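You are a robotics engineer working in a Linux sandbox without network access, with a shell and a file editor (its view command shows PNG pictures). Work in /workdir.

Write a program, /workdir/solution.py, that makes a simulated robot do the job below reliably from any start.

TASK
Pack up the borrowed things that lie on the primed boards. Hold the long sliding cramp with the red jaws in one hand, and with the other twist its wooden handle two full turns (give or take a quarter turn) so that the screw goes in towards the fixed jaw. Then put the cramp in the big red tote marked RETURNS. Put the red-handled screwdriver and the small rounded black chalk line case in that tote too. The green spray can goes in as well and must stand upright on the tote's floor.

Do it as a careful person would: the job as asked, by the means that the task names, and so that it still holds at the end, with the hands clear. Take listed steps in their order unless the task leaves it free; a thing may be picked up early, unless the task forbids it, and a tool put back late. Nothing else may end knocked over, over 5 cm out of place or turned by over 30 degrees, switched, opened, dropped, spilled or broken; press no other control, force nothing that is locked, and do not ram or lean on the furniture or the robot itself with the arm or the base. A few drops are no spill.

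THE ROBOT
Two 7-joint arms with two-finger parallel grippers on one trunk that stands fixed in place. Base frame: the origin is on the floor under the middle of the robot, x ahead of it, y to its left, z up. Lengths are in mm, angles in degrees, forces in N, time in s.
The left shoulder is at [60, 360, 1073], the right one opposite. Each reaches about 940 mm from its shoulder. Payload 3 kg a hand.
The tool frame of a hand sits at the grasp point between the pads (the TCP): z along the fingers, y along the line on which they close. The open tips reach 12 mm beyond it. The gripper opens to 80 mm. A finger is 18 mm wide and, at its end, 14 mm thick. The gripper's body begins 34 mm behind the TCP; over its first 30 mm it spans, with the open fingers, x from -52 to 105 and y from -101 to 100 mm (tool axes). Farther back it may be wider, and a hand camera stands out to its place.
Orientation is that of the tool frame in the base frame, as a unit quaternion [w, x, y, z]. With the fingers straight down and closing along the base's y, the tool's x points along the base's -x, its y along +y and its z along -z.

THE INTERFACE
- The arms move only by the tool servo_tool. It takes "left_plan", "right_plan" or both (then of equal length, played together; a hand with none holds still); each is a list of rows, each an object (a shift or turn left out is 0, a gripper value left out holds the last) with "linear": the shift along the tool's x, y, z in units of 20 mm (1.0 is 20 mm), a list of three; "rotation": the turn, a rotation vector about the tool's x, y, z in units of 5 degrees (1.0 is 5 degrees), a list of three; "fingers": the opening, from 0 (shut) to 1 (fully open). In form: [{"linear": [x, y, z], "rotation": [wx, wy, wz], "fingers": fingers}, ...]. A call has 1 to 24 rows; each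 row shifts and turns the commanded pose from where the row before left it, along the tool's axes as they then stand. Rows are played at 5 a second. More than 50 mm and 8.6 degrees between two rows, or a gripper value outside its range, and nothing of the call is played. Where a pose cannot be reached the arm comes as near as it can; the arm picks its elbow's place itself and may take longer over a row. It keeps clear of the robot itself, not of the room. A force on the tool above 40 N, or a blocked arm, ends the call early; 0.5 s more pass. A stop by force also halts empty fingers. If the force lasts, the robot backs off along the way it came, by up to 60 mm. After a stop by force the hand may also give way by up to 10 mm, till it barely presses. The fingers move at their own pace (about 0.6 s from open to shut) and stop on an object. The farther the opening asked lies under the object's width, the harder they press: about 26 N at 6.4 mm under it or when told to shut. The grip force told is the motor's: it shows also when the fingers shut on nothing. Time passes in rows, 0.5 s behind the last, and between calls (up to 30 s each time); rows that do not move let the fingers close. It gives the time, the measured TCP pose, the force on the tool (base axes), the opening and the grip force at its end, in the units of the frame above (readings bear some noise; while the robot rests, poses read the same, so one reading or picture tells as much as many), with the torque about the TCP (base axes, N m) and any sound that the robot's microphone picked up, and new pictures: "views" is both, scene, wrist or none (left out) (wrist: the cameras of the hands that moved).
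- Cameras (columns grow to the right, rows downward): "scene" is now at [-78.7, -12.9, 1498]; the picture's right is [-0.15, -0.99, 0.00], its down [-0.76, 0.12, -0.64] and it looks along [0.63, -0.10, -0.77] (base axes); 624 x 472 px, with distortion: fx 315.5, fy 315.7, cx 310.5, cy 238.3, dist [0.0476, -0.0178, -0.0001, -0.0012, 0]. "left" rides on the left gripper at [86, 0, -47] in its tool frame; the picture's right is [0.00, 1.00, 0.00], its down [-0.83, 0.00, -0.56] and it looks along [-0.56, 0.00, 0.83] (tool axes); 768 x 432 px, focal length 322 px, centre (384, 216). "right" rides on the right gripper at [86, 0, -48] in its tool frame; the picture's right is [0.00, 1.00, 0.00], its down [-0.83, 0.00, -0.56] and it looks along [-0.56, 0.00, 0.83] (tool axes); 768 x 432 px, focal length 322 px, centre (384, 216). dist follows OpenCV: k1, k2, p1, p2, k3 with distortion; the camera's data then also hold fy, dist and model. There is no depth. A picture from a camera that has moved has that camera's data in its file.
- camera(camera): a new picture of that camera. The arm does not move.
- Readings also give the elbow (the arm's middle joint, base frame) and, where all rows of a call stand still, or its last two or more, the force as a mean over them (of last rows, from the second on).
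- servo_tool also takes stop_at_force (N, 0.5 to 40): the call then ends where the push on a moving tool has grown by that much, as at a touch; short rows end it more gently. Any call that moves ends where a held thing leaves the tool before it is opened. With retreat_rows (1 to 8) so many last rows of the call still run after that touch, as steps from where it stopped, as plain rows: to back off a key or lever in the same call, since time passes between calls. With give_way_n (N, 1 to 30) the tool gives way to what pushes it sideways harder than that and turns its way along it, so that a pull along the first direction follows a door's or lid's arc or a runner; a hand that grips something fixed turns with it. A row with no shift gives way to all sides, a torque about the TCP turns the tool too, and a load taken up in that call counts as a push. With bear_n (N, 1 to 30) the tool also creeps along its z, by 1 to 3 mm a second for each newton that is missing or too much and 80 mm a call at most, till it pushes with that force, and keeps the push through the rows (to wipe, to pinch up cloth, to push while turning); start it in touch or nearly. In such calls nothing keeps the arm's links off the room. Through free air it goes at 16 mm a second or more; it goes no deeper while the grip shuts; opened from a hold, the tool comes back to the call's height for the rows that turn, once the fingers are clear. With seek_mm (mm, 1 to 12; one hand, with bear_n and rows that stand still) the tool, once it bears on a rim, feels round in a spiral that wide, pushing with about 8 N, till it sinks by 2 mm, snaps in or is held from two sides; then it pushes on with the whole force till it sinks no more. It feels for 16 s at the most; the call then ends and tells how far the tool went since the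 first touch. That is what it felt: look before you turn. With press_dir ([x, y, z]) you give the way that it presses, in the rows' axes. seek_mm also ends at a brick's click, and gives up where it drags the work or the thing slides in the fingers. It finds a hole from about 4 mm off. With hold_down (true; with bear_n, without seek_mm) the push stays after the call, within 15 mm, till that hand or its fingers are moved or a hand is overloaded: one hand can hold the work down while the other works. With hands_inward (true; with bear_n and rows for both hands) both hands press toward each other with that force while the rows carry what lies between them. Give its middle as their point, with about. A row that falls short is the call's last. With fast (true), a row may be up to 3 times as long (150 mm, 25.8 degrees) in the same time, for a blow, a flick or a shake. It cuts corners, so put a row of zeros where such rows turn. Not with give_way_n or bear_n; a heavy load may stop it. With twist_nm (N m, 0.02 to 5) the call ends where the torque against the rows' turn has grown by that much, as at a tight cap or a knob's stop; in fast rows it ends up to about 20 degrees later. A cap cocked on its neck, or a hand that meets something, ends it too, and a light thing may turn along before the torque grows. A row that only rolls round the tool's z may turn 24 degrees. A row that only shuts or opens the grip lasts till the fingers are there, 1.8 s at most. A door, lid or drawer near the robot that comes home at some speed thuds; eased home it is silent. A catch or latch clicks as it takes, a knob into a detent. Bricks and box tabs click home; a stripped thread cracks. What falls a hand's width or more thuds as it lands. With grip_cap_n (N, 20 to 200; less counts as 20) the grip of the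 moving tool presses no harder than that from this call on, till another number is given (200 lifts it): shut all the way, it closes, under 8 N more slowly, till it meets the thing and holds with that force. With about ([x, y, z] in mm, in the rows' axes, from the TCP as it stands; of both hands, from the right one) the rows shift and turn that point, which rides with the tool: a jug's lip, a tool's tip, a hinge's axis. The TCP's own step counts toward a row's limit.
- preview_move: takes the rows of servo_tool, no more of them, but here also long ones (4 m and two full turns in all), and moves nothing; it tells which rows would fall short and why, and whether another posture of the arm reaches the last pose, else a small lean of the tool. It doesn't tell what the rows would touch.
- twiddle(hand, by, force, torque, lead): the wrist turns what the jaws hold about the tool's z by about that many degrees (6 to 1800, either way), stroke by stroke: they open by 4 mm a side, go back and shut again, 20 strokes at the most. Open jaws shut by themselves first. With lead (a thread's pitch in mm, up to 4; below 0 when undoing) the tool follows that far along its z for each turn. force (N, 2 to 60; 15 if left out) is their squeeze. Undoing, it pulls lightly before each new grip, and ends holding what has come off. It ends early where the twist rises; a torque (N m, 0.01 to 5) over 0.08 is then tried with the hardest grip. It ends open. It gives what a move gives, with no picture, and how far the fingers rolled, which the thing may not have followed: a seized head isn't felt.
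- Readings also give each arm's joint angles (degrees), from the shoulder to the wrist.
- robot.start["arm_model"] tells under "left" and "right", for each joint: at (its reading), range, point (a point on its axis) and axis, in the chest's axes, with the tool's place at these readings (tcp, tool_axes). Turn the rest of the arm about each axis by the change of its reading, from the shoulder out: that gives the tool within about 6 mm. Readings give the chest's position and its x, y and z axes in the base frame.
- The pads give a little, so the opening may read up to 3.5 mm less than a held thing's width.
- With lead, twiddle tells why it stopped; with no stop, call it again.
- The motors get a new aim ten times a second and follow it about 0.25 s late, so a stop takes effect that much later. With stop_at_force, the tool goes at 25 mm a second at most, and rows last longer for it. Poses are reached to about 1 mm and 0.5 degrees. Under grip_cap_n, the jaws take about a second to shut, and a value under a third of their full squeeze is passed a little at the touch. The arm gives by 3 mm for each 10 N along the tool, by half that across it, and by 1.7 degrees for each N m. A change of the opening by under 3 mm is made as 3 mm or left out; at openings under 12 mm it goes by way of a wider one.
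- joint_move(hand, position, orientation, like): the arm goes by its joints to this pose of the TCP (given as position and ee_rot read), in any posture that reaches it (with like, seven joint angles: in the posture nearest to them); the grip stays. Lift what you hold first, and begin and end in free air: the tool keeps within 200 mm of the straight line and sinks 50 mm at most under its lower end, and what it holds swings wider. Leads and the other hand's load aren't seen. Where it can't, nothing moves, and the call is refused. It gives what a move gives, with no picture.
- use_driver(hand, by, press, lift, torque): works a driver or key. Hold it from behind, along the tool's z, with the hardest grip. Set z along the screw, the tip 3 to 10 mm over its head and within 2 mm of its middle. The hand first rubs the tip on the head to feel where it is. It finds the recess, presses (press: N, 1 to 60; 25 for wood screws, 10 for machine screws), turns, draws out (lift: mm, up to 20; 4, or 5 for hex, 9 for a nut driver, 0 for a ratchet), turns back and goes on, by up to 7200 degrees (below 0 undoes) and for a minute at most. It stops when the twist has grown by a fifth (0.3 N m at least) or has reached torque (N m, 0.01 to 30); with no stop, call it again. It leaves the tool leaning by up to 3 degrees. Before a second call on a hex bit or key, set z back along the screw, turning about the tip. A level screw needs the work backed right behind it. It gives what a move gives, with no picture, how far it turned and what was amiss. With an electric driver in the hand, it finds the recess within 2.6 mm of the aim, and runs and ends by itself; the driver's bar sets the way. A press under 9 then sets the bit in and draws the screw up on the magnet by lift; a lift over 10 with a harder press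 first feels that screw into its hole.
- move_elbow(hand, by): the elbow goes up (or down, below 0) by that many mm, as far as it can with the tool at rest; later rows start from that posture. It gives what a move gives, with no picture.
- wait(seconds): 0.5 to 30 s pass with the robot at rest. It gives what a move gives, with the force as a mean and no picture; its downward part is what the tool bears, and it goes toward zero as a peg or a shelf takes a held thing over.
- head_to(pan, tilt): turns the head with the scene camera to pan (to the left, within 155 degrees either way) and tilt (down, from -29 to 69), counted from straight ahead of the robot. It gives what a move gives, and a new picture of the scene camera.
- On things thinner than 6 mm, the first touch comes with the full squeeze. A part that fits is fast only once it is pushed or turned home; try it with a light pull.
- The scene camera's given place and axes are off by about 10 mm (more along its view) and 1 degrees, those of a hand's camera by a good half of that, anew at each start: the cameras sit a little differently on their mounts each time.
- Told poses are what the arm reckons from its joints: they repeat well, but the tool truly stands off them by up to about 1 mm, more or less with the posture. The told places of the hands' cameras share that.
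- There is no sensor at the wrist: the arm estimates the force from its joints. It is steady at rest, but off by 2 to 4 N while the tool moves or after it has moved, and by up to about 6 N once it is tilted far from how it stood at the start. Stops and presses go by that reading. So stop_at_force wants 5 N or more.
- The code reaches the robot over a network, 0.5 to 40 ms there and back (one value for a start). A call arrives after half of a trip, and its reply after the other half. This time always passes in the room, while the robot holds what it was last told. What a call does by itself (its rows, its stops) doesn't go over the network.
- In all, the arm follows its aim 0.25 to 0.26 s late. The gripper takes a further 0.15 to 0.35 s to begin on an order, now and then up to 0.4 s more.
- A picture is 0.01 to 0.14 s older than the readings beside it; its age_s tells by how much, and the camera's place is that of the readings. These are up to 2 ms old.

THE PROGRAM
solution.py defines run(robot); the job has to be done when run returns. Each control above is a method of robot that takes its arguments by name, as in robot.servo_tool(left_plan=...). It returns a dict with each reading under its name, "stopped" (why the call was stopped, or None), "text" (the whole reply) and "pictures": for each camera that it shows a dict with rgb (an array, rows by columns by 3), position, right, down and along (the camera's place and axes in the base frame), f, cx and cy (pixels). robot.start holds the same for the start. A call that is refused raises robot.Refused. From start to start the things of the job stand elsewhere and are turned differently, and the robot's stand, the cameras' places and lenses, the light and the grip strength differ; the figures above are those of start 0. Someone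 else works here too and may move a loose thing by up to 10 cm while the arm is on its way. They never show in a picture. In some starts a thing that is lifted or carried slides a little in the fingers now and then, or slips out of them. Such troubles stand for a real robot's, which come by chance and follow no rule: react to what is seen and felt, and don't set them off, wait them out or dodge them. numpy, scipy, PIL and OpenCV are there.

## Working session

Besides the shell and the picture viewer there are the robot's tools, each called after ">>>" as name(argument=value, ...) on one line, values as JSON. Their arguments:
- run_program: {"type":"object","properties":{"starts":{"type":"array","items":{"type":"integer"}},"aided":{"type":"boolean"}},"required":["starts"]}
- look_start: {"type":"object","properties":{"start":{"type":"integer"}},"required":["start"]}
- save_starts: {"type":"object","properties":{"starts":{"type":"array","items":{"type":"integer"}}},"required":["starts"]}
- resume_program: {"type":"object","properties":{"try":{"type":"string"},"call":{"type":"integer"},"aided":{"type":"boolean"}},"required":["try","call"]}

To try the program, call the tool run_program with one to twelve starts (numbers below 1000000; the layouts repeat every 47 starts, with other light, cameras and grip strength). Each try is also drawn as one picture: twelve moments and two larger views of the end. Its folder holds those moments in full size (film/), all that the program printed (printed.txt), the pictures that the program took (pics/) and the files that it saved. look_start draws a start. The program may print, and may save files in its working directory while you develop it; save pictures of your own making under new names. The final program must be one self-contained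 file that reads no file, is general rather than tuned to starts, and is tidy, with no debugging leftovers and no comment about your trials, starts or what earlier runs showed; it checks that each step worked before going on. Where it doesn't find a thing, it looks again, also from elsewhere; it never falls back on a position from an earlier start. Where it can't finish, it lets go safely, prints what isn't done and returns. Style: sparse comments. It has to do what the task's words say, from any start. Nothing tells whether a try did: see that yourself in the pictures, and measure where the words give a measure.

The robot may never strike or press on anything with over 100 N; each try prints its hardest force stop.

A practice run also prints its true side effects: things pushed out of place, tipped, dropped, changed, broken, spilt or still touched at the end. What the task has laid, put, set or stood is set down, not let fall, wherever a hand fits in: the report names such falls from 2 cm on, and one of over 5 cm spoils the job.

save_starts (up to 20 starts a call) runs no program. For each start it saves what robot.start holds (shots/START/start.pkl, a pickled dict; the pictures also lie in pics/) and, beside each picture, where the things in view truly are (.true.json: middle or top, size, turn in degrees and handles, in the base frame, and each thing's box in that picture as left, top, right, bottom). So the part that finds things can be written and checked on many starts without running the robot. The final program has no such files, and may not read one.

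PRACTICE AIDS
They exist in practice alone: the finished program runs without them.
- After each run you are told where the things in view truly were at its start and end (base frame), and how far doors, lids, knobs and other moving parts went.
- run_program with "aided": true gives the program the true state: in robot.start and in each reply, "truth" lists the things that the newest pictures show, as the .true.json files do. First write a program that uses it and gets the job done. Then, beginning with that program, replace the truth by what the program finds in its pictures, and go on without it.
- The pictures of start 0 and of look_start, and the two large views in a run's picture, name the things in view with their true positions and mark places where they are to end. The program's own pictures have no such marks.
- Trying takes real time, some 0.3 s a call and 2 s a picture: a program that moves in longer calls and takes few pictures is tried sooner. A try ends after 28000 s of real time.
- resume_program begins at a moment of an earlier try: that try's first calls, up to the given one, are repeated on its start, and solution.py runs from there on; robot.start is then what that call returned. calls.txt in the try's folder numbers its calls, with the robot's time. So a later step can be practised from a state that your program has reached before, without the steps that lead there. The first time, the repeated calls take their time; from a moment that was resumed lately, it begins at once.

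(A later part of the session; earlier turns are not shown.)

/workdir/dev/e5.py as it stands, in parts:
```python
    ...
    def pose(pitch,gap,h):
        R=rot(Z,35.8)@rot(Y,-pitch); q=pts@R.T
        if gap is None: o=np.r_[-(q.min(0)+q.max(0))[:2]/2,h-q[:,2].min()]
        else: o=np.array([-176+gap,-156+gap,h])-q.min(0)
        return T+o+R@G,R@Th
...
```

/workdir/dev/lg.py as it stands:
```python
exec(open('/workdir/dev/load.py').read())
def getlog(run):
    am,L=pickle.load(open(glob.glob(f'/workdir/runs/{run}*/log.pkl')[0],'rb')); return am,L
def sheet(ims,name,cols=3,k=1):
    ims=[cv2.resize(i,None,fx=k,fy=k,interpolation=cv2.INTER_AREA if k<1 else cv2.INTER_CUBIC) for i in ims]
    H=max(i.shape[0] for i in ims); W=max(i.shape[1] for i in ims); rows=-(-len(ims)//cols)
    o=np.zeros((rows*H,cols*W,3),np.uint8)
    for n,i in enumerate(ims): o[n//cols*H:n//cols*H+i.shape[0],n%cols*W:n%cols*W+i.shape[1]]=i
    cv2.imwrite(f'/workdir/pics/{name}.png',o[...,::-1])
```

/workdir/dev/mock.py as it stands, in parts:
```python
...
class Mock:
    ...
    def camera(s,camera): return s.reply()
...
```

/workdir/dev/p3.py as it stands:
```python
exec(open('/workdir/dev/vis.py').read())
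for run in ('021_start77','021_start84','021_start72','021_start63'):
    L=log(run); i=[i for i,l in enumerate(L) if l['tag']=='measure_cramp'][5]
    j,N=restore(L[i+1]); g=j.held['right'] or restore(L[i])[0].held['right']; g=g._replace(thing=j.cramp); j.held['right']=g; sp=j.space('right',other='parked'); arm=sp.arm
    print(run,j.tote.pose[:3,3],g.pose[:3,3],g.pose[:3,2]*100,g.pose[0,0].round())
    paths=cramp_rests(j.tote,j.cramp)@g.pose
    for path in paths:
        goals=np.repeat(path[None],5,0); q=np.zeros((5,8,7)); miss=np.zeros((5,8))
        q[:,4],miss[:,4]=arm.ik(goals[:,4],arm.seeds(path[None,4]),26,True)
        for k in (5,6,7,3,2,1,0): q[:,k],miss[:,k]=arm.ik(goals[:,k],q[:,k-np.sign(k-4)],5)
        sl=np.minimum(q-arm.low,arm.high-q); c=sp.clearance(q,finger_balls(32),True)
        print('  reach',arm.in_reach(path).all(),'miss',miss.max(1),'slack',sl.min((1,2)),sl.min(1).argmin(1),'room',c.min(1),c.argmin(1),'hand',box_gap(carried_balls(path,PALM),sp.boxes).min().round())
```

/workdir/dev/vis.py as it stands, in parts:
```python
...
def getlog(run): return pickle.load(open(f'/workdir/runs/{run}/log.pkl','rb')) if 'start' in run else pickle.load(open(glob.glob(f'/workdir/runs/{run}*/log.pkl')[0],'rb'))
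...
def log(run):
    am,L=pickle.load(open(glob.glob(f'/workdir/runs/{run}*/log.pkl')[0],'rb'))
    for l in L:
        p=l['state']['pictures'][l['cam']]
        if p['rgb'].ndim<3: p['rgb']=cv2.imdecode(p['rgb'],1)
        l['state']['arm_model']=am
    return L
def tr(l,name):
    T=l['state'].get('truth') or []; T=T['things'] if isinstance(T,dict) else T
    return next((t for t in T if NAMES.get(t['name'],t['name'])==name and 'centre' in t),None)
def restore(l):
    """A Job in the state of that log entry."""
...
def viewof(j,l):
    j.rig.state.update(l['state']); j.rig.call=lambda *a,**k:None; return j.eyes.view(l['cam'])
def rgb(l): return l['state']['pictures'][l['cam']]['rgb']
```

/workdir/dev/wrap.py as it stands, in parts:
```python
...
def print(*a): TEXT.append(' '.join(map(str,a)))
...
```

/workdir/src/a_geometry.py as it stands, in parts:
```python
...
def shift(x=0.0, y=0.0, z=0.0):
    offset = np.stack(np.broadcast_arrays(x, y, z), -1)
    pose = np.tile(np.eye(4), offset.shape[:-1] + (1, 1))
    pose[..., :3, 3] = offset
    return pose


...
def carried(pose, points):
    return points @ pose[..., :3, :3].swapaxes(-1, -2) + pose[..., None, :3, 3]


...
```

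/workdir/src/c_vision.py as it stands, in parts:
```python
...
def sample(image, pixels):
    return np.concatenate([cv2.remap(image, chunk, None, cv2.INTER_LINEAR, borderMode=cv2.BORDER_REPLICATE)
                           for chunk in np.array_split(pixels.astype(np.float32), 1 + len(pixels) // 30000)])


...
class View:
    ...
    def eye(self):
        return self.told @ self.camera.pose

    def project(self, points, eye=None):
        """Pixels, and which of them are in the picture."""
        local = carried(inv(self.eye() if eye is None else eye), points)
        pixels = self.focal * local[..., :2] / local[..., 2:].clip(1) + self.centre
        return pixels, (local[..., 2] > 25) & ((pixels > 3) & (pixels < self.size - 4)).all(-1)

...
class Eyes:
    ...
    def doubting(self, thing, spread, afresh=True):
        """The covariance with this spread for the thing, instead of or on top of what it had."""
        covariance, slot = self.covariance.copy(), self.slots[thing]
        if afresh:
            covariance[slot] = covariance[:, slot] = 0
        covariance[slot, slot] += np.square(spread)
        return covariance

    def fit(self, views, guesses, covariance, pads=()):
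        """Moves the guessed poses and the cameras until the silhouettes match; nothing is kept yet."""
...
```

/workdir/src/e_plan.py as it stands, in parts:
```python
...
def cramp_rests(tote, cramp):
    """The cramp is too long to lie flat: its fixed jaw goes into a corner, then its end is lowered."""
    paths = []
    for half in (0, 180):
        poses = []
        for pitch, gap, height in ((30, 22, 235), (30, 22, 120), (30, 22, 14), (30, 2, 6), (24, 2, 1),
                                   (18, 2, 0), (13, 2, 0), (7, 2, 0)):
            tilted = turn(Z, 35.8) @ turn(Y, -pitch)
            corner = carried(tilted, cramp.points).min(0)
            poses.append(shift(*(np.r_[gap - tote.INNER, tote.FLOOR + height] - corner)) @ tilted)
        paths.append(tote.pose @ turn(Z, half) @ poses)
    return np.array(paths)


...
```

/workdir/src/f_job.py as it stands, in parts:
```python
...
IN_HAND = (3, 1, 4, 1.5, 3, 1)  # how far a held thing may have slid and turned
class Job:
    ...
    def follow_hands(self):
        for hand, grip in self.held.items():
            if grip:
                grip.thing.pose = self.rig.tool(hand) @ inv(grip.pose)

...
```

```bash
cd /workdir; export OMP_NUM_THREADS=1 OPENBLAS_NUM_THREADS=1; cat > dev/v14.py <<'E'
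exec(open('/workdir/dev/vis.py').read())
for run in sys.argv[1:]:
    L=log(run); print(run); n=0
    for i,l in enumerate(L[:-1]):
        h=l['cam']
        if l['tag'] not in('put','lay_cramp') or h=='scene' or not l['held'][h] or L[i+1]['cam']!='scene': continue
        j,N=restore(l); t=j.held[h].thing
        if t.name=='screwdriver':
            n+=1
            if n>3: continue
        V=[viewof(j,l),viewof(j,L[i+1])]; j.follow_hands(); x=tr(l,t.name) or tr(L[i+1],t.name); out=[]
        if not x: continue
        cov=j.eyes.doubting(t,IN_HAND,afresh=False)
        for d in (0,10,20,30):
            f=j.eyes.fit(V,{t:shift(z=-d)@t.pose},cov); out.append(f"s{f.seen[t]:.2f} m{f.match[t]:.2f} {np.round(f.poses[t][:3,3]-x['centre']).astype(int)}")
        print(f' #{i}',t.name[:3],np.round(t.pose[:3,3]-x['centre']).astype(int),*out,sep=' | ')
E
python dev/v14.py 021_start47 021_start53 021_start63 021_start72 021_start84 021_start75
```

```text
021_start47
 #17 | cra | [-1  0  0] | s1.11 m0.70 [1 1 0] | s1.11 m0.72 [ 1  1 -1] | s1.11 m0.73 [ 1  1 -2] | s1.11 m0.74 [ 1  0 -3]
 #23 | scr | [-2 -3  0] | s1.49 m0.69 [ 0 -1  0] | s1.49 m0.71 [ 0 -1 -1] | s1.49 m0.38 [ 0 -2 -6] | s1.24 m0.23 [ -2  -3 -14]
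 #67 | cha | [ 2 -4  2] | s1.18 m0.70 [ 0 -1  1] | s1.19 m0.67 [ 0 -1  0] | s1.22 m0.50 [ 2 -3 -3] | s1.62 m0.09 [  2  -3 -23]
 #81 | spr | [ 1  0 28] | s1.56 m0.59 [ 1  1 29] | s1.69 m0.51 [ 2  0 14] | s1.95 m0.88 [2 0 0] | s1.95 m0.87 [2 0 0]
 #87 | spr | [ 1  2 29] | s1.52 m0.64 [ 0  2 30] | s1.63 m0.50 [ 1  1 14] | s1.95 m0.89 [2 1 0] | s1.95 m0.89 [2 1 0]
 #93 | spr | [ 0  1 28] | s1.47 m0.70 [ 0  1 30] | s1.61 m0.54 [ 2  0 15] | s1.95 m0.90 [2 0 0] | s1.95 m0.90 [1 0 0]
 #99 | spr | [ 1  2 29] | s1.51 m0.68 [ 0  2 30] | s1.67 m0.51 [ 1  1 14] | s1.95 m0.89 [2 1 0] | s1.95 m0.89 [2 1 0]
021_start53
 #20 | cra | [-1  0 -2] | s1.03 m0.71 [0 0 0] | s1.02 m0.72 [ 1  0 -1] | s1.02 m0.74 [ 2  1 -3] | s1.01 m0.75 [ 4  2 -4]
 #26 | scr | [-1  0  0] | s1.58 m0.72 [-1  0  1] | s1.60 m0.64 [ 0  0 -1] | s1.57 m0.66 [ 0  0 -2] | s1.54 m0.27 [ 2  0 -7]
 #32 | spr | [0 0 0] | s1.00 m0.72 [ 0  1 -1] | s1.00 m0.71 [ 1  1 -1] | s1.03 m0.66 [ 1  0 -2] | s1.51 m0.22 [  0   1 -30]
 #38 | cha | [-1  0 -1] | s1.24 m0.92 [1 0 0] | s1.24 m0.92 [1 0 0] | s1.33 m0.63 [ 2  1 -3] | s1.40 m0.27 [  2   1 -23]
 #44 | cha | [-3  2 -1] | s1.24 m0.92 [-2 -1  1] | s1.24 m0.92 [-2 -1  1] | s1.52 m0.35 [-2  0 -5] | s1.80 m0.14 [ -2   2 -28]
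 #50 | spr | [-1  0  0] | s1.42 m0.78 [-1 -1  2] | s1.40 m0.80 [-1 -1  2] | s1.79 m0.41 [  0  -3 -20] | s1.76 m0.42 [  0  -2 -21]
021_start63
 #20 | cra | [0 0 0] | s1.01 m0.73 [ 1  1 -2] | s1.03 m0.73 [ 2  1 -3] | s1.03 m0.73 [ 3  1 -4] | s1.01 m0.75 [ 5  3 -6]
 #26 | scr | [-2  2  1] | s1.49 m0.73 [ 0 -1 -1] | s1.48 m0.64 [ 1 -1 -3] | s1.47 m0.66 [ 1 -1 -5] | s1.47 m0.47 [ 1  0 -9]
 #32 | scr | [4 1 6] | s1.61 m0.66 [3 1 2] | s1.63 m0.71 [ 0 -1  0] | s1.63 m0.71 [ 0  0 -1] | s1.60 m0.73 [ 1  0 -4]
 #38 | cha | [0 0 0] | s1.19 m0.77 [ 0  0 -1] | s1.19 m0.82 [ 0  0 -1] | s1.48 m0.40 [  2   3 -12] | s1.70 m0.22 [  1   0 -22]
 #44 | spr | [0 0 1] | s1.20 m0.65 [0 0 0] | s1.20 m0.65 [ 0  0 -1] | s1.33 m0.42 [ -2   2 -19] | s1.44 m0.39 [ -3   3 -24]
021_start72
 #20 | cra | [ 0  1 -2] | s0.69 m0.65 [-1  0  1] | s0.69 m0.68 [-1 -1  0] | s0.67 m0.67 [ 0 -1 -1] | s0.62 m0.35 [ -1  -1 -15]
 #26 | scr | [0 0 1] | s1.48 m0.54 [-2 -3  3] | s1.44 m0.52 [ 1  0 -1] | s1.40 m0.39 [ 3  0 -7] | s1.72 m0.05 [  0   0 -29]
 #32 | scr | [-1 -1  5] | s1.48 m0.46 [-2 -2  5] | s1.44 m0.53 [-1 -1  2] | s1.45 m0.41 [ 1 -2 -3] | s1.44 m0.33 [ 0 -3 -7]
 #38 | scr | [0 1 1] | s1.48 m0.60 [-1 -2  2] | s1.45 m0.54 [-1 -1  1] | s1.41 m0.37 [ 2  0 -6] | s1.72 m0.07 [  0   1 -27]
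 #118 | cha | [0 0 1] | s1.08 m1.00 [ 0 -1  0] | s1.08 m1.00 [ 0 -1  0] | s1.31 m0.61 [ 0 -1 -3] | s1.73 m0.19 [  2   1 -19]
 #124 | cha | [-1 -1 -1] | s1.01 m1.00 [-1  0 -1] | s1.06 m0.95 [-1  0 -2] | s1.52 m0.26 [  0  -2 -20] | s1.42 m0.24 [  0  -3 -27]
 #130 | spr | [0 1 0] | s1.23 m0.74 [0 0 1] | s1.22 m0.70 [0 1 1] | s1.22 m0.73 [0 1 0] | s1.49 m0.42 [  0   1 -28]
021_start84
 #121 | scr | [1 0 3] | s1.37 m0.41 [1 0 1] | s1.45 m0.35 [ 6 -1 -5] | s1.50 m0.26 [  3  -1 -13] | s1.60 m0.07 [  1   0 -28]
 #127 | spr | [0 0 1] | s0.79 m0.62 [2 0 0] | s0.81 m0.60 [ 2  0 -1] | s0.81 m0.63 [ 2  0 -1] | s1.04 m0.22 [ -4  -3 -26]
 #133 | cha | [-1  0  0] | s1.10 m0.91 [0 0 1] | s1.15 m0.92 [0 0 1] | s1.14 m0.76 [ 2  1 -3] | s1.65 m0.12 [ -1   0 -33]
 #139 | cha | [0 2 0] | s1.16 m0.94 [1 0 0] | s1.16 m0.95 [1 0 0] | s1.16 m0.95 [ 1  0 -1] | s1.23 m0.25 [  1   5 -28]
 #152 | cha | [0 1 0] | s0.98 m0.86 [-1 -1  1] | s0.98 m0.86 [-1 -1  1] | s1.25 m0.43 [  0   0 -14] | s1.48 m0.43 [  1  -1 -18]
 #158 | spr | [ 1  3 -1] | s1.08 m0.77 [-2  3  3] | s1.07 m0.73 [-2  3  2] | s1.39 m0.41 [ -1   3 -12] | s1.83 m0.19 [ -1   4 -31]
021_start75
 #123 | scr | [1 0 1] | s1.20 m0.71 [0 0 1] | s1.18 m0.62 [ 0  0 -2] | s1.18 m0.51 [ 1  0 -3] | s1.41 m0.11 [  2   1 -26]
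 #129 | cha | [ 1 -3 -1] | s1.31 m0.79 [ 0 -1 -1] | s1.31 m0.79 [ 0 -1 -1] | s1.31 m0.78 [ 0 -1 -2] | s1.59 m0.22 [ -1   1 -29]
 #135 | spr | [1 0 1] | s0.72 m0.77 [-2 -1  3] | s0.72 m0.77 [-2 -1  2] | s1.03 m0.31 [  0   0 -14] | s1.34 m0.20 [  0  -1 -28]
```

```bash
cd /workdir; grep -v "^   #" runs/021_start47/log.txt | cut -c1-150; ls runs/021_start47; grep -c . runs/021_*/log.txt; grep -h slipped runs/0*/log.txt runs/0*/printed.txt | sort | uniq -c; grep -l slipped runs/0*/log.txt runs/0*/printed.txt
```

```text
28 survey [1 -0 0] [-0 -0 -1] [1 1 -0] [1 -0 -0] [1 0 -0]
28 pick right cramp 3.6 [0.2 -0.0 -1.0]
68 twist
   turned 720 721.5 grip [-36 30 6]
162 lay_cramp
   touch [708 -214 869]
208 pick right screwdriver 1.7 [-0.0 0.0 -1.0]
231 put right 5.2 [775 -245 829]
   touch [776 -243 830]
268 pick left chalk line 0.8 [0.2 -0.1 -1.0]
289 servo_tool stopped in row 5 (left hand): the held thing left the tool; the commanded pose is now the measured o
Setback: the chalk line slipped out of the fingers.
329 survey [2 1 -0] [1 -0 -0] [0 0 -0]
329 pick right chalk line -0.4 [0.7 -0.2 -0.6]
   touch [829 44 836]
358 put right 2.1 [696 -101 837]
358 joint_move was refused: it found no way there; nothing moved
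367 joint_move stopped (right hand): the held thing left the tool; the commanded pose is now the measured one
Setback: the chalk line slipped out of the fingers.
394 survey [2 1 0] [0 -0 2]t90 [1 0 -0]
394 pick right chalk line 2.0 [-0.0 0.0 -1.0]
Setback: the tote is no longer where it was.
446 survey [2 1 -0] [0 0 2]t90 [1 0 -0]
446 pick right chalk line 2.0 [-0.0 0.0 -1.0]
469 servo_tool stopped in row 4 (right hand): the held thing left the tool; the commanded pose is now the measured 
Setback: the chalk line slipped out of the fingers.
506 survey [2 0 0] [-0 -1 2]t90 [0 -0 -0]
506 pick right chalk line 1.7 [-0.0 0.0 -1.0]
Setback: the chalk line is not where it was expected.
561 survey [2 1 0] [-1 -0 2]t90 [1 0 -0]
561 pick right chalk line 2.0 [-0.0 -0.0 -1.0]
588 put right 5.8 [704 -124 832]
   touch [702 -122 833]
614 pick right spray can 0.8 [0.5 0.6 -0.6]
639 servo_tool stopped in row 5 (right hand): the held thing left the tool; the commanded pose is now the measured 
Setback: the spray can slipped out of the fingers.
666 survey [2 1 0] [0 0 -0]
666 pick right spray can 0.9 [0.5 0.6 -0.6]
696 put right 5.8 [569 -149 979]
   touch [572 -149 1008]
Setback: the spray can met something on its way down.
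736 survey [1 2 0]
736 put right 4.9 [581 -141 978]
   touch [579 -142 1008]
Setback: the spray can met something on its way down.
770 survey [1 3 0]
770 put right 4.9 [566 -151 979]
   touch [564 -150 1007]
Setback: the spray can met something on its way down.
804 survey [1 3 1]
804 put right 4.9 [571 -146 978]
811 servo_tool stopped in row 11 (right hand): the held thing left the tool; the commanded pose is now the measured
Setback: the spray can slipped out of the fingers.
843 survey [1 1 0] [77 -66 -2]t90
843 stand_can_up
Setback: there is no way to stand the spray can up.
873 survey [0 0 0] [76 -66 -0]t90
873 stand_can_up
Setback: there is no way to stand the spray can up.
899 survey [1 -0 0] [3 -1 -6]t90
899 stand_can_up
Setback: there is no way to stand the spray can up.
926 survey [1 0 0] [3 -0 -3]t90
926 stand_can_up
Setback: there is no way to stand the spray can up.
952 survey [1 0 0] [2 -0 -1]t90
952 stand_can_up
Setback: there is no way to stand the spray can up.
977 survey [1 0 0] [3 -1 -4]t90
977 stand_can_up
Setback: there is no way to stand the spray can up.
1004 survey [0 0 0] [2 -0 -1]t90
1004 stand_can_up
Setback: there is no way to stand the spray can up.
1032 survey [0 0 0] [2 -1 -2]t90
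1032 stand_can_up
Setback: there is no way to stand the spray can up.
1061 survey [1 0 0] [3 -0 -2]t90
1061 stand_can_up
Setback: there is no way to stand the spray can up.
Not done: the spray can is not packed as asked.
1061 end; real 2175 cpu 180
calls.txt
film
film.png
log.pkl
log.txt
pics
printed.txt
solution.py
runs/021_start47/log.txt:115
runs/021_start53/log.txt:52
runs/021_start58/log.txt:100
runs/021_start63/log.txt:45
runs/021_start72/log.txt:154
runs/021_start75/log.txt:111
runs/021_start77/log.txt:172
runs/021_start84/log.txt:131
      1 16 r chalk g[3 -0 10] F25 sw0@6s[59 -6 212]t0 STOP sw0 z220 ): the held thing left the too the chalk line slipped out of the fingers
      1 165 r cramp g[-0 -0 10] F24 up120@4s[2 12 103]t2 STOP up120 z101 ): the held thing left the too the cramp slipped out of the fingers
      1 193 l spray g[3 -0 9] F25 up120@4s[43 -6 111]t5 STOP up120 z121 ): the held thing left the too the spray can slipped out of the fingers
      1 51 r cramp g[0 0 10] F29 sw1@8s[-84 -89 319]t29 STOP sw1 z290 ): the held thing left the too the cramp slipped out of the fingers
      1 62 r cramp g[-0 0 10] F35 sw1@9s[-25 11 10]t9 sw2@10s[16 -11 1]t7 sw3@12s[-64 -111 302]t43 STOP sw3 z291 ): the held thing left the too the cramp slipped out of the fingers
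      1 62 r cramp g[-0 0 10] F38 sw1@9s[-25 12 10]t8 sw2@10s[17 -12 2]t12 sw3@13s[-52 -170 271]t172 STOP sw3 z292 adings are from after the stop the cramp slipped out of the fingers
      1 66 r cramp g[-0 -0 10] F35 sw0@6s[3 -0 15]t24 sw1@8s[48 -34 294]t116 STOP sw1 z290 ): the held thing left the too the cramp slipped out of the fingers
      6 Setback: the chalk line slipped out of the fingers.
      3 Setback: the spray can slipped out of the fingers.
      1 the cramp slipped out of the fingers
runs/021_start47/log.txt
runs/021_start72/log.txt
runs/013_start0/printed.txt
runs/017_start47/printed.txt
runs/017_start63/printed.txt
runs/019_start47/printed.txt
runs/019_start48/printed.txt
runs/019_start61/printed.txt
runs/019_start63/printed.txt
runs/019_start65/printed.txt
```

```bash
cd /workdir; grep -l grip_cap dev/*.py runs/*/solution.py | head; export OMP_NUM_THREADS=1; cat > /tmp/g.py <<'E'
exec(open('/workdir/dev/vis.py').read())
for run in sorted(glob.glob('/workdir/runs/0[12]*/log.pkl')):
    run=run.split('/')[-2]
    try: am,L=getlog(run)
    except Exception: continue
    F=[(round(l['state'][h+'_grip_force']),h[0]) for l in L if isinstance(l,dict) and l.get('held') for h,g in l['held'].items() if g]
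    print(run,sorted(set(F)))
E
python /tmp/g.py; cat runs/019_start47/printed.txt runs/019_start48/printed.txt runs/019_start61/printed.txt| cut -c1-200 | head -40
```

```text
013_start0 [(26, 'l'), (26, 'r'), (27, 'l')]
016_start12 []
016_start19 []
016_start20 []
016_start22 []
016_start27 []
016_start28 []
016_start29 []
016_start33 []
016_start40 []
016_start44 []
016_start5 []
016_start9 []
017_start47 [(0, 'l'), (27, 'l'), (36, 'l'), (36, 'r'), (37, 'l')]
017_start48 [(37, 'r'), (38, 'l'), (38, 'r')]
017_start53 []
017_start57 [(25, 'l'), (26, 'l'), (26, 'r'), (27, 'l')]
017_start63 [(25, 'l'), (25, 'r')]
017_start70 [(41, 'l'), (42, 'r'), (43, 'l'), (43, 'r'), (44, 'r')]
021_start47 [(34, 'r'), (35, 'r'), (36, 'r')]
021_start53 [(35, 'r'), (36, 'l'), (36, 'r'), (37, 'l')]
021_start58 [(30, 'l'), (30, 'r'), (31, 'l'), (31, 'r'), (32, 'l')]
021_start63 [(24, 'r'), (25, 'l'), (25, 'r')]
021_start72 [(32, 'l'), (32, 'r'), (33, 'l'), (33, 'r'), (34, 'r')]
021_start75 [(35, 'l')]
021_start77 [(26, 'l'), (26, 'r')]
021_start84 [(42, 'l'), (43, 'l'), (43, 'r')]
19 l chalk g[5 -0 9] F36 touch2 z0 df[1 -2 1]
66 r cramp g[-0 -0 10] F35 sw0@6s[3 -0 15]t24 sw1@8s[48 -34 294]t116 STOP sw1 z290 ): the held thing left the too the cramp slipped out of the fingers
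   now ([196.0, 303.0, 804.0], 116)
97 l chalk g[3 0 10] F36 touch2 z0 df[2 -0 -1]
144 l spray g[-0 0 10] F36 touch2 z-0 df[-2 1 2]
15 l chalk g[-0 -0 10] F38 touch2 z-0 df[1 -1 3]
62 r cramp g[-0 0 10] F38 sw1@9s[-25 12 10]t8 sw2@10s[17 -12 2]t12 sw3@13s[-52 -170 271]t172 STOP sw3 z292 adings are from after the stop the cramp slipped out of the fingers
   now ([268.0, 267.0, 821.0], 176)
96 l chalk g[0 -0 10] F38 touch2 z0 df[0 0 2]
 the fingers did not get hold of the cramp
   now ([268.0, 267.0, 821.0], 176)
15 r chalk g[-3 -0 10] F28 touch2 z0 df[0 -0 2]
51 r cramp g[0 0 10] F29 sw1@8s[-84 -89 319]t29 STOP sw1 z290 ): the held thing left the too the cramp slipped out of the fingers
   now ([184.0, 273.0, 792.0], 29)
81 l spray g[3 -0 9] F29 touch2 z0 df[1 1 0]
131 r chalk g[-3 0 10] F29 touch2 z0 df[1 1 -1]
180 l spray g[3 0 9] F29 touch2 z0 df[-0 -0 1]
```

```bash
cd /workdir; export OMP_NUM_THREADS=1; sed -i 's/(18, 2, 0), (13, 2, 0), (7, 2, 0))/(18, 2, 0), (14, 2, 0), (10, 2, 0))/' src/e_plan.py; python dev/p3.py
```

```text
021_start77 [ 729.  -259.8  911.5] [-35.4  30.   -3.6] [-19.3  -2.7 -98.1] -1.0
  reach True miss [0. 0. 0. 0. 0.] slack [ 1.5 10.5  4.6 25.6 19.9] [5 5 5 5 5] room [10.5  7.7  0.6  0.2 -0.5] [4 7 6 7 6] hand 29.0
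  reach False miss [26.8 23.8 38.9 70.5 17.7] slack [ 6.6  4.  12.1  0.   8.2] [6 6 6 3 3] room [28.7 28.7 28.7 16.3 28.7] [3 3 3 7 3] hand 29.0
021_start84 [ 681.4 -161.2  912.6] [-30.1  31.4  13.4] [-21.9  -2.7 -97.5] -1.0
  reach True miss [0. 0. 0. 0. 0.] slack [11.9 11.4 10.1  6.3  8.4] [3 6 3 6 3] room [24.8 24.8 24.8 24.8 24.8] [3 3 3 3 3] hand 25.0
  reach True miss [0. 0. 0. 0. 0.] slack [ 1.4  7.   4.2 22.8 20.3] [5 5 5 5 5] room [23.2 24.8 20.4 17.8 21.2] [7 3 6 7 6] hand 25.0
021_start72 [ 729.4 -259.7  912.6] [-37.4  29.4  -0.2] [-43.6  -2.3 -90. ] -1.0
  reach True miss [ 0.   0.   0.  25.9  0. ] slack [11.7  8.1 16.7  0.  20.5] [6 6 6 6 6] room [-1.4  6.8 -7.6 38.8 -9.4] [7 7 7 7 7] hand 34.0
  reach True miss [0. 0. 0. 0. 0.] slack [20.9 24.5 24.3 36.9 36.7] [5 5 5 5 5] room [ 23.2   0.2  34.2 -13.2  34.2] [7 7 3 7 3] hand 34.0
021_start63 [ 679.7 -210.1  912.6] [-34.   29.7  -5.4] [-22.8  -6.9 -97.1] -1.0
  reach True miss [ 0.   0.   0.  30.3  0. ] slack [14.9  9.3 20.8  0.  25.3] [6 6 6 6 6] room [29.7 29.7 29.5 22.7 22.1] [3 3 7 7 7] hand 30.0
  reach True miss [12.2  0.   0.   0.   0. ] slack [ 0.   4.8  3.1 21.2 19.5] [5 5 5 5 5] room [ 2.5  1.8 -0.8 -9.9  0.8] [6 7 6 7 6] hand 30.0
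```

```bash
cd /workdir; export OMP_NUM_THREADS=1; cat > /tmp/g.py <<'E'
exec(open('/workdir/dev/vis.py').read())
L=log('021_start47'); print([(i,l['cam'][0],l['tag'][:4]) for i,l in enumerate(L)][68:112])
sheet([rgb(L[i]) for i in (69,73,81,101,102,104)],'f',3,.8)
E
python /tmp/g.py
```

```text
[(68, 's', 'put'), (69, 'r', 'rele'), (70, 'r', 'clos'), (71, 's', 'clos'), (72, 'r', 'clos'), (73, 'r', 'surv'), (74, 'r', 'surv'), (75, 'l', 'surv'), (76, 'l', 'surv'), (77, 's', 'surv'), (78, 'r', 'clos'), (79, 's', 'clos'), (80, 'r', 'clos'), (81, 'r', 'put'), (82, 's', 'put'), (83, 'r', 'surv'), (84, 'l', 'surv'), (85, 'l', 'surv'), (86, 's', 'surv'), (87, 'r', 'put'), (88, 's', 'put'), (89, 'r', 'surv'), (90, 'l', 'surv'), (91, 'l', 'surv'), (92, 's', 'surv'), (93, 'r', 'put'), (94, 's', 'put'), (95, 'r', 'surv'), (96, 'l', 'surv'), (97, 'l', 'surv'), (98, 's', 'surv'), (99, 'r', 'put'), (100, 's', 'put'), (101, 'r', 'surv'), (102, 'r', 'surv'), (103, 'l', 'surv'), (104, 'l', 'surv'), (105, 's', 'surv'), (106, 'r', 'surv'), (107, 'r', 'surv'), (108, 'l', 'surv'), (109, 'l', 'surv'), (110, 's', 'surv'), (111, 'r', 'surv')]
```

View /workdir/pics/f.png

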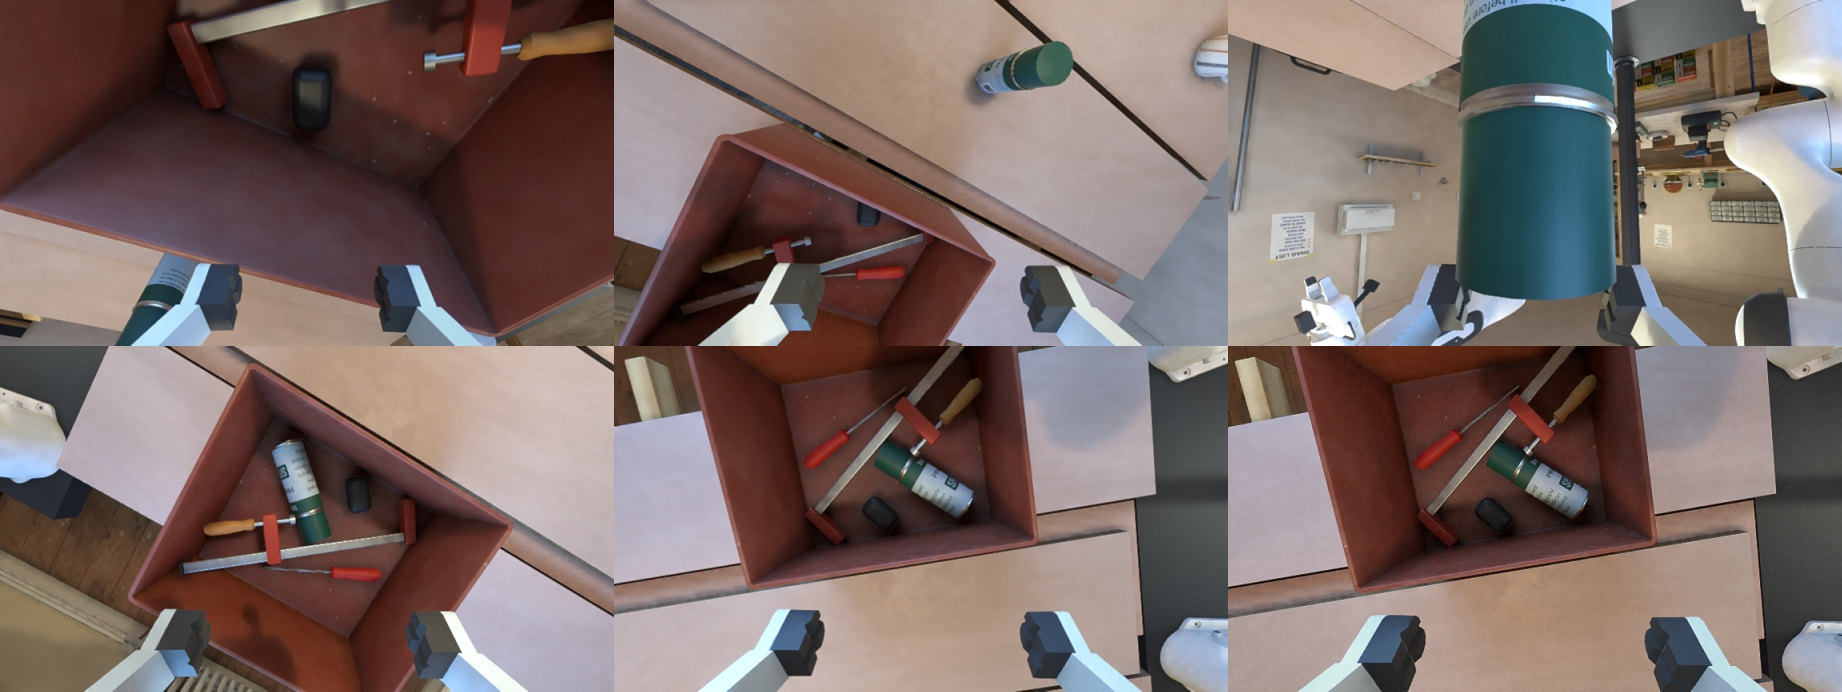

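```bash
cd /workdir; export OMP_NUM_THREADS=1; cat > /tmp/g.py <<'E'
exec(open('/workdir/dev/vis.py').read())
for run in sorted(glob.glob('/workdir/runs/021*')):
    L=log(run.split('/')[-1]); k=next(i for i,l in enumerate(L) if l['tag']=='close_on'); out=[]
    j,N=restore(L[k]); can=N['spray can']
    for l in L[3:k]:
        v=viewof(j,l); pts=carried(can.pose,np.array([[0,0,z] for z in (-70,-55,-40,-25)],float)); 
        e=v.eye()[:3,3]; d=(e-pts)*(1,1,0); d/=norm(d,axis=1,keepdims=True); side=np.cross(d,Z)
        px,ok=v.project(pts+28*d); px2,ok2=v.project(np.vstack([pts+50*side,pts-50*side]))
        if ok.all() and ok2.all() and norm((e-pts[0])[:2])>200:
            a=np.log(np.median(sample(v.rgb,px[None])[0],0)/v.camera.white); b=np.log(np.median(sample(v.rgb,px2[None])[0],0)/v.camera.white)
            out.append(f"{a[2]-a[0]:.2f}/{b[2]-b[0]:.2f}({a[1]:.1f})")
    print(run[-7:],*out)
E
python /tmp/g.py
```

```text
start47 0.34/-0.02(-0.2) 0.47/-0.01(-0.1) 0.37/0.09(-0.5)
start53 0.38/-0.08(-0.4) 0.34/-0.03(-0.3)
start58 0.47/-0.06(-0.3) 0.36/0.04(-0.2)
start63 0.29/0.07(-0.3) 0.52/0.04(-0.3) 0.27/0.10(-0.3) 0.34/0.10(-0.3)
start72 0.38/-0.05(-0.3)
start75 0.35/0.14(-0.4) 0.59/0.09(-0.2) 0.26/0.15(-0.4) 0.25/0.14(-0.3) 0.44/0.13(-0.3)
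start77 0.41/-0.02(-0.5) 0.61/-0.02(-0.4) 0.43/0.01(-0.5)
start84 0.41/-0.05(-0.2) 0.49/-0.02(-0.1) 0.37/-0.02(-0.2)
```

```bash
cd /workdir; grep -H UNSEEN runs/021*/log.txt | cut -c6-110; echo; grep -h " m0\.[0-4]" runs/021*/log.txt | grep -v UNSEEN | awk '{print $2,$3,$4}' | sort | uniq -c | sort -k2,2 -k4,4 | awk '{printf "%s %s %s; ",$2,$3,$4}'
```

```text
021_start47/log.txt:   #58 chalk UNSEEN s1.0 m0.00 d[0 0 0 -0 -0 0] e[-56 12 2]t90
021_start47/log.txt:   #82 tote UNSEEN s0.0 m0.00 d[0 -0 0 -0 -0 -0] e[2 1 0]
021_start47/log.txt:   #88 tote UNSEEN s0.0 m0.00 d[-0 -0 0 0 0 0] e[1 2 0]
021_start47/log.txt:   #94 tote UNSEEN s0.0 m0.00 d[0 0 0 -0 0 0] e[1 3 0]
021_start47/log.txt:   #100 tote UNSEEN s0.0 m0.00 d[0 0 0 -0 0 0] e[1 3 1]
021_start53/log.txt:   #21 cramp UNSEEN s0.0 m0.17 d[0 0 0 -0 0 -0] e[-1 0 -2]t29
021_start58/log.txt:   #18 cramp UNSEEN s0.1 m0.28 d[0 0 0 -0 0 -0] e[-1 -0 4]t31
021_start58/log.txt:   #38 tote UNSEEN s0.0 m0.00 d[-0 -0 0 -0 -0 0] e[-1 -1 1]
021_start58/log.txt:   #70 tote UNSEEN s0.0 m0.00 d[0 0 0 -0 0 -0] e[-1 -1 0]
021_start58/log.txt:   #82 tote UNSEEN s0.0 m0.00 d[0 0 -0 0 -0 -0] e[-2 1 1]
021_start58/log.txt:   #88 tote UNSEEN s0.0 m0.00 d[0 0 0 -0 -0 0] e[-2 1 1]
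021_start72/log.txt:   #27 tote UNSEEN s0.0 m0.00 d[0 0 0 0 0 -0] e[-1 -2 1]
021_start72/log.txt:   #33 tote UNSEEN s0.0 m0.00 d[0 0 0 0 -0 -0] e[-1 -2 1]
021_start72/log.txt:   #33 screw UNSEEN s0.7 m0.27 d[0 -0 0 -0 -0 -0] e[-1 -1 5]t22
021_start72/log.txt:   #39 tote UNSEEN s0.0 m0.00 d[0 0 0 0 0 0] e[-1 -2 1]
021_start72/log.txt:   #39 screw UNSEEN s0.7 m0.32 d[0 0 0 -0 -0 -0] e[0 -0 1]t22
021_start72/log.txt:   #45 tote UNSEEN s0.0 m0.00 d[0 0 0 0 0 -0] e[-1 -2 1]
021_start72/log.txt:   #45 screw UNSEEN s0.7 m0.34 d[0 0 0 0 -0 0] e[0 1 -0]t23
021_start72/log.txt:   #51 tote UNSEEN s0.0 m0.00 d[0 0 0 -0 0 0] e[-1 -2 1]
021_start72/log.txt:   #51 screw UNSEEN s0.7 m0.33 d[0 0 0 -0 -0 0] e[1 1 -1]t23
021_start72/log.txt:   #57 tote UNSEEN s0.0 m0.00 d[0 0 0 0 -0 0] e[-1 -2 1]
021_start72/log.txt:   #63 tote UNSEEN s0.0 m0.00 d[0 -0 0 0 0 0] e[-1 -2 1]
021_start72/log.txt:   #63 screw UNSEEN s0.7 m0.30 d[0 -0 0 -0 0 0] e[-1 1 8]t23
021_start72/log.txt:   #69 tote UNSEEN s0.0 m0.00 d[0 0 0 -0 0 -0] e[-1 -2 1]
021_start72/log.txt:   #69 screw UNSEEN s0.7 m0.29 d[0 0 0 0 -0 0] e[-0 1 2]t22
021_start72/log.txt:   #75 tote UNSEEN s0.0 m0.00 d[0 -0 0 -0 -0 0] e[-1 -2 1]
021_start72/log.txt:   #75 screw UNSEEN s0.7 m0.34 d[0 0 0 -0 0 -0] e[0 0 0]t23
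021_start72/log.txt:   #81 tote UNSEEN s0.0 m0.00 d[0 0 0 -0 -0 -0] e[-1 -2 1]
021_start72/log.txt:   #81 screw UNSEEN s0.7 m0.33 d[0 0 -0 0 0 0] e[0 -1 -1]t23
021_start72/log.txt:   #87 tote UNSEEN s0.0 m0.00 d[0 0 0 0 0 -0] e[-1 -2 1]
021_start72/log.txt:   #87 screw UNSEEN s0.7 m0.20 d[0 -0 0 -0 0 0] e[2 -0 -0]t23
021_start72/log.txt:   #93 tote UNSEEN s0.0 m0.00 d[0 0 0 0 -0 -0] e[-1 -2 1]
021_start75/log.txt:   #137 spray UNSEEN s0.0 m0.00 d[0 0 0 0 0 0] e[-2 -2 3]
021_start77/log.txt:   #21 tote UNSEEN s0.0 m0.00 d[-0 -0 0 0 -0 0] e[-1 0 -1]
021_start77/log.txt:   #56 tote UNSEEN s0.0 m0.00 d[0 0 0 0 0 -0] e[0 -3 -0]
021_start77/log.txt:   #56 screw UNSEEN s0.4 m0.34 d[0 0 0 0 0 -0] e[1 1 1]t23
021_start77/log.txt:   #62 tote UNSEEN s0.0 m0.00 d[0 0 0 0 -0 -0] e[0 -3 -0]
021_start77/log.txt:   #62 screw UNSEEN s0.4 m0.32 d[-0 -0 0 0 0 0] e[1 1 1]t23
021_start77/log.txt:   #74 tote UNSEEN s0.0 m0.00 d[0 0 0 -0 -0 -0] e[0 -2 -0]
021_start77/log.txt:   #80 tote UNSEEN s0.0 m0.00 d[0 0 0 -0 -0 -0] e[0 -2 -0]
021_start77/log.txt:   #86 tote UNSEEN s0.0 m0.00 d[-0 0 0 -0 -0 -0] e[0 -2 -0]
021_start77/log.txt:   #92 tote UNSEEN s0.0 m0.00 d[0 0 0 0 -0 0] e[0 -2 -0]
021_start77/log.txt:   #98 tote UNSEEN s0.0 m0.00 d[0 0 0 -0 -0 -0] e[0 -2 -0]
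021_start77/log.txt:   #104 tote UNSEEN s0.0 m0.00 d[-0 0 0 -0 0 -0] e[0 -2 -0]
021_start77/log.txt:   #110 tote UNSEEN s0.0 m0.00 d[0 0 0 0 -0 0] e[0 -2 -0]
021_start77/log.txt:   #116 tote UNSEEN s0.0 m0.00 d[0 0 0 -0 -0 -0] e[0 -2 -0]
021_start77/log.txt:   #122 tote UNSEEN s0.0 m0.00 d[0 0 0 -0 -0 -0] e[0 -2 -0]
021_start77/log.txt:   #126 chalk UNSEEN s1.0 m0.00 d[0 0 0 -0 0 0] e[-89 -46 -0]
021_start84/log.txt:   #141 chalk UNSEEN s1.0 m0.04 d[0 -0 0 0 0 -0] e[1 -0 17]

chalk s1.0 m0.44; chalk s1.0 m0.48; cramp s0.2 m0.38; cramp s0.2 m0.41; cramp s0.0 m0.44; cramp s0.2 m0.45; cramp s0.1 m0.47; cramp s0.2 m0.47; cramp s0.2 m0.48; cramp s0.3 m0.49; screw s0.7 m0.38; screw s0.7 m0.39; screw s0.8 m0.41; screw s0.8 m0.43; screw s0.7 m0.45; screw s0.4 m0.47; screw s1.0 m0.47; spray s0.5 m0.37; spray s1.0 m0.48; 
```

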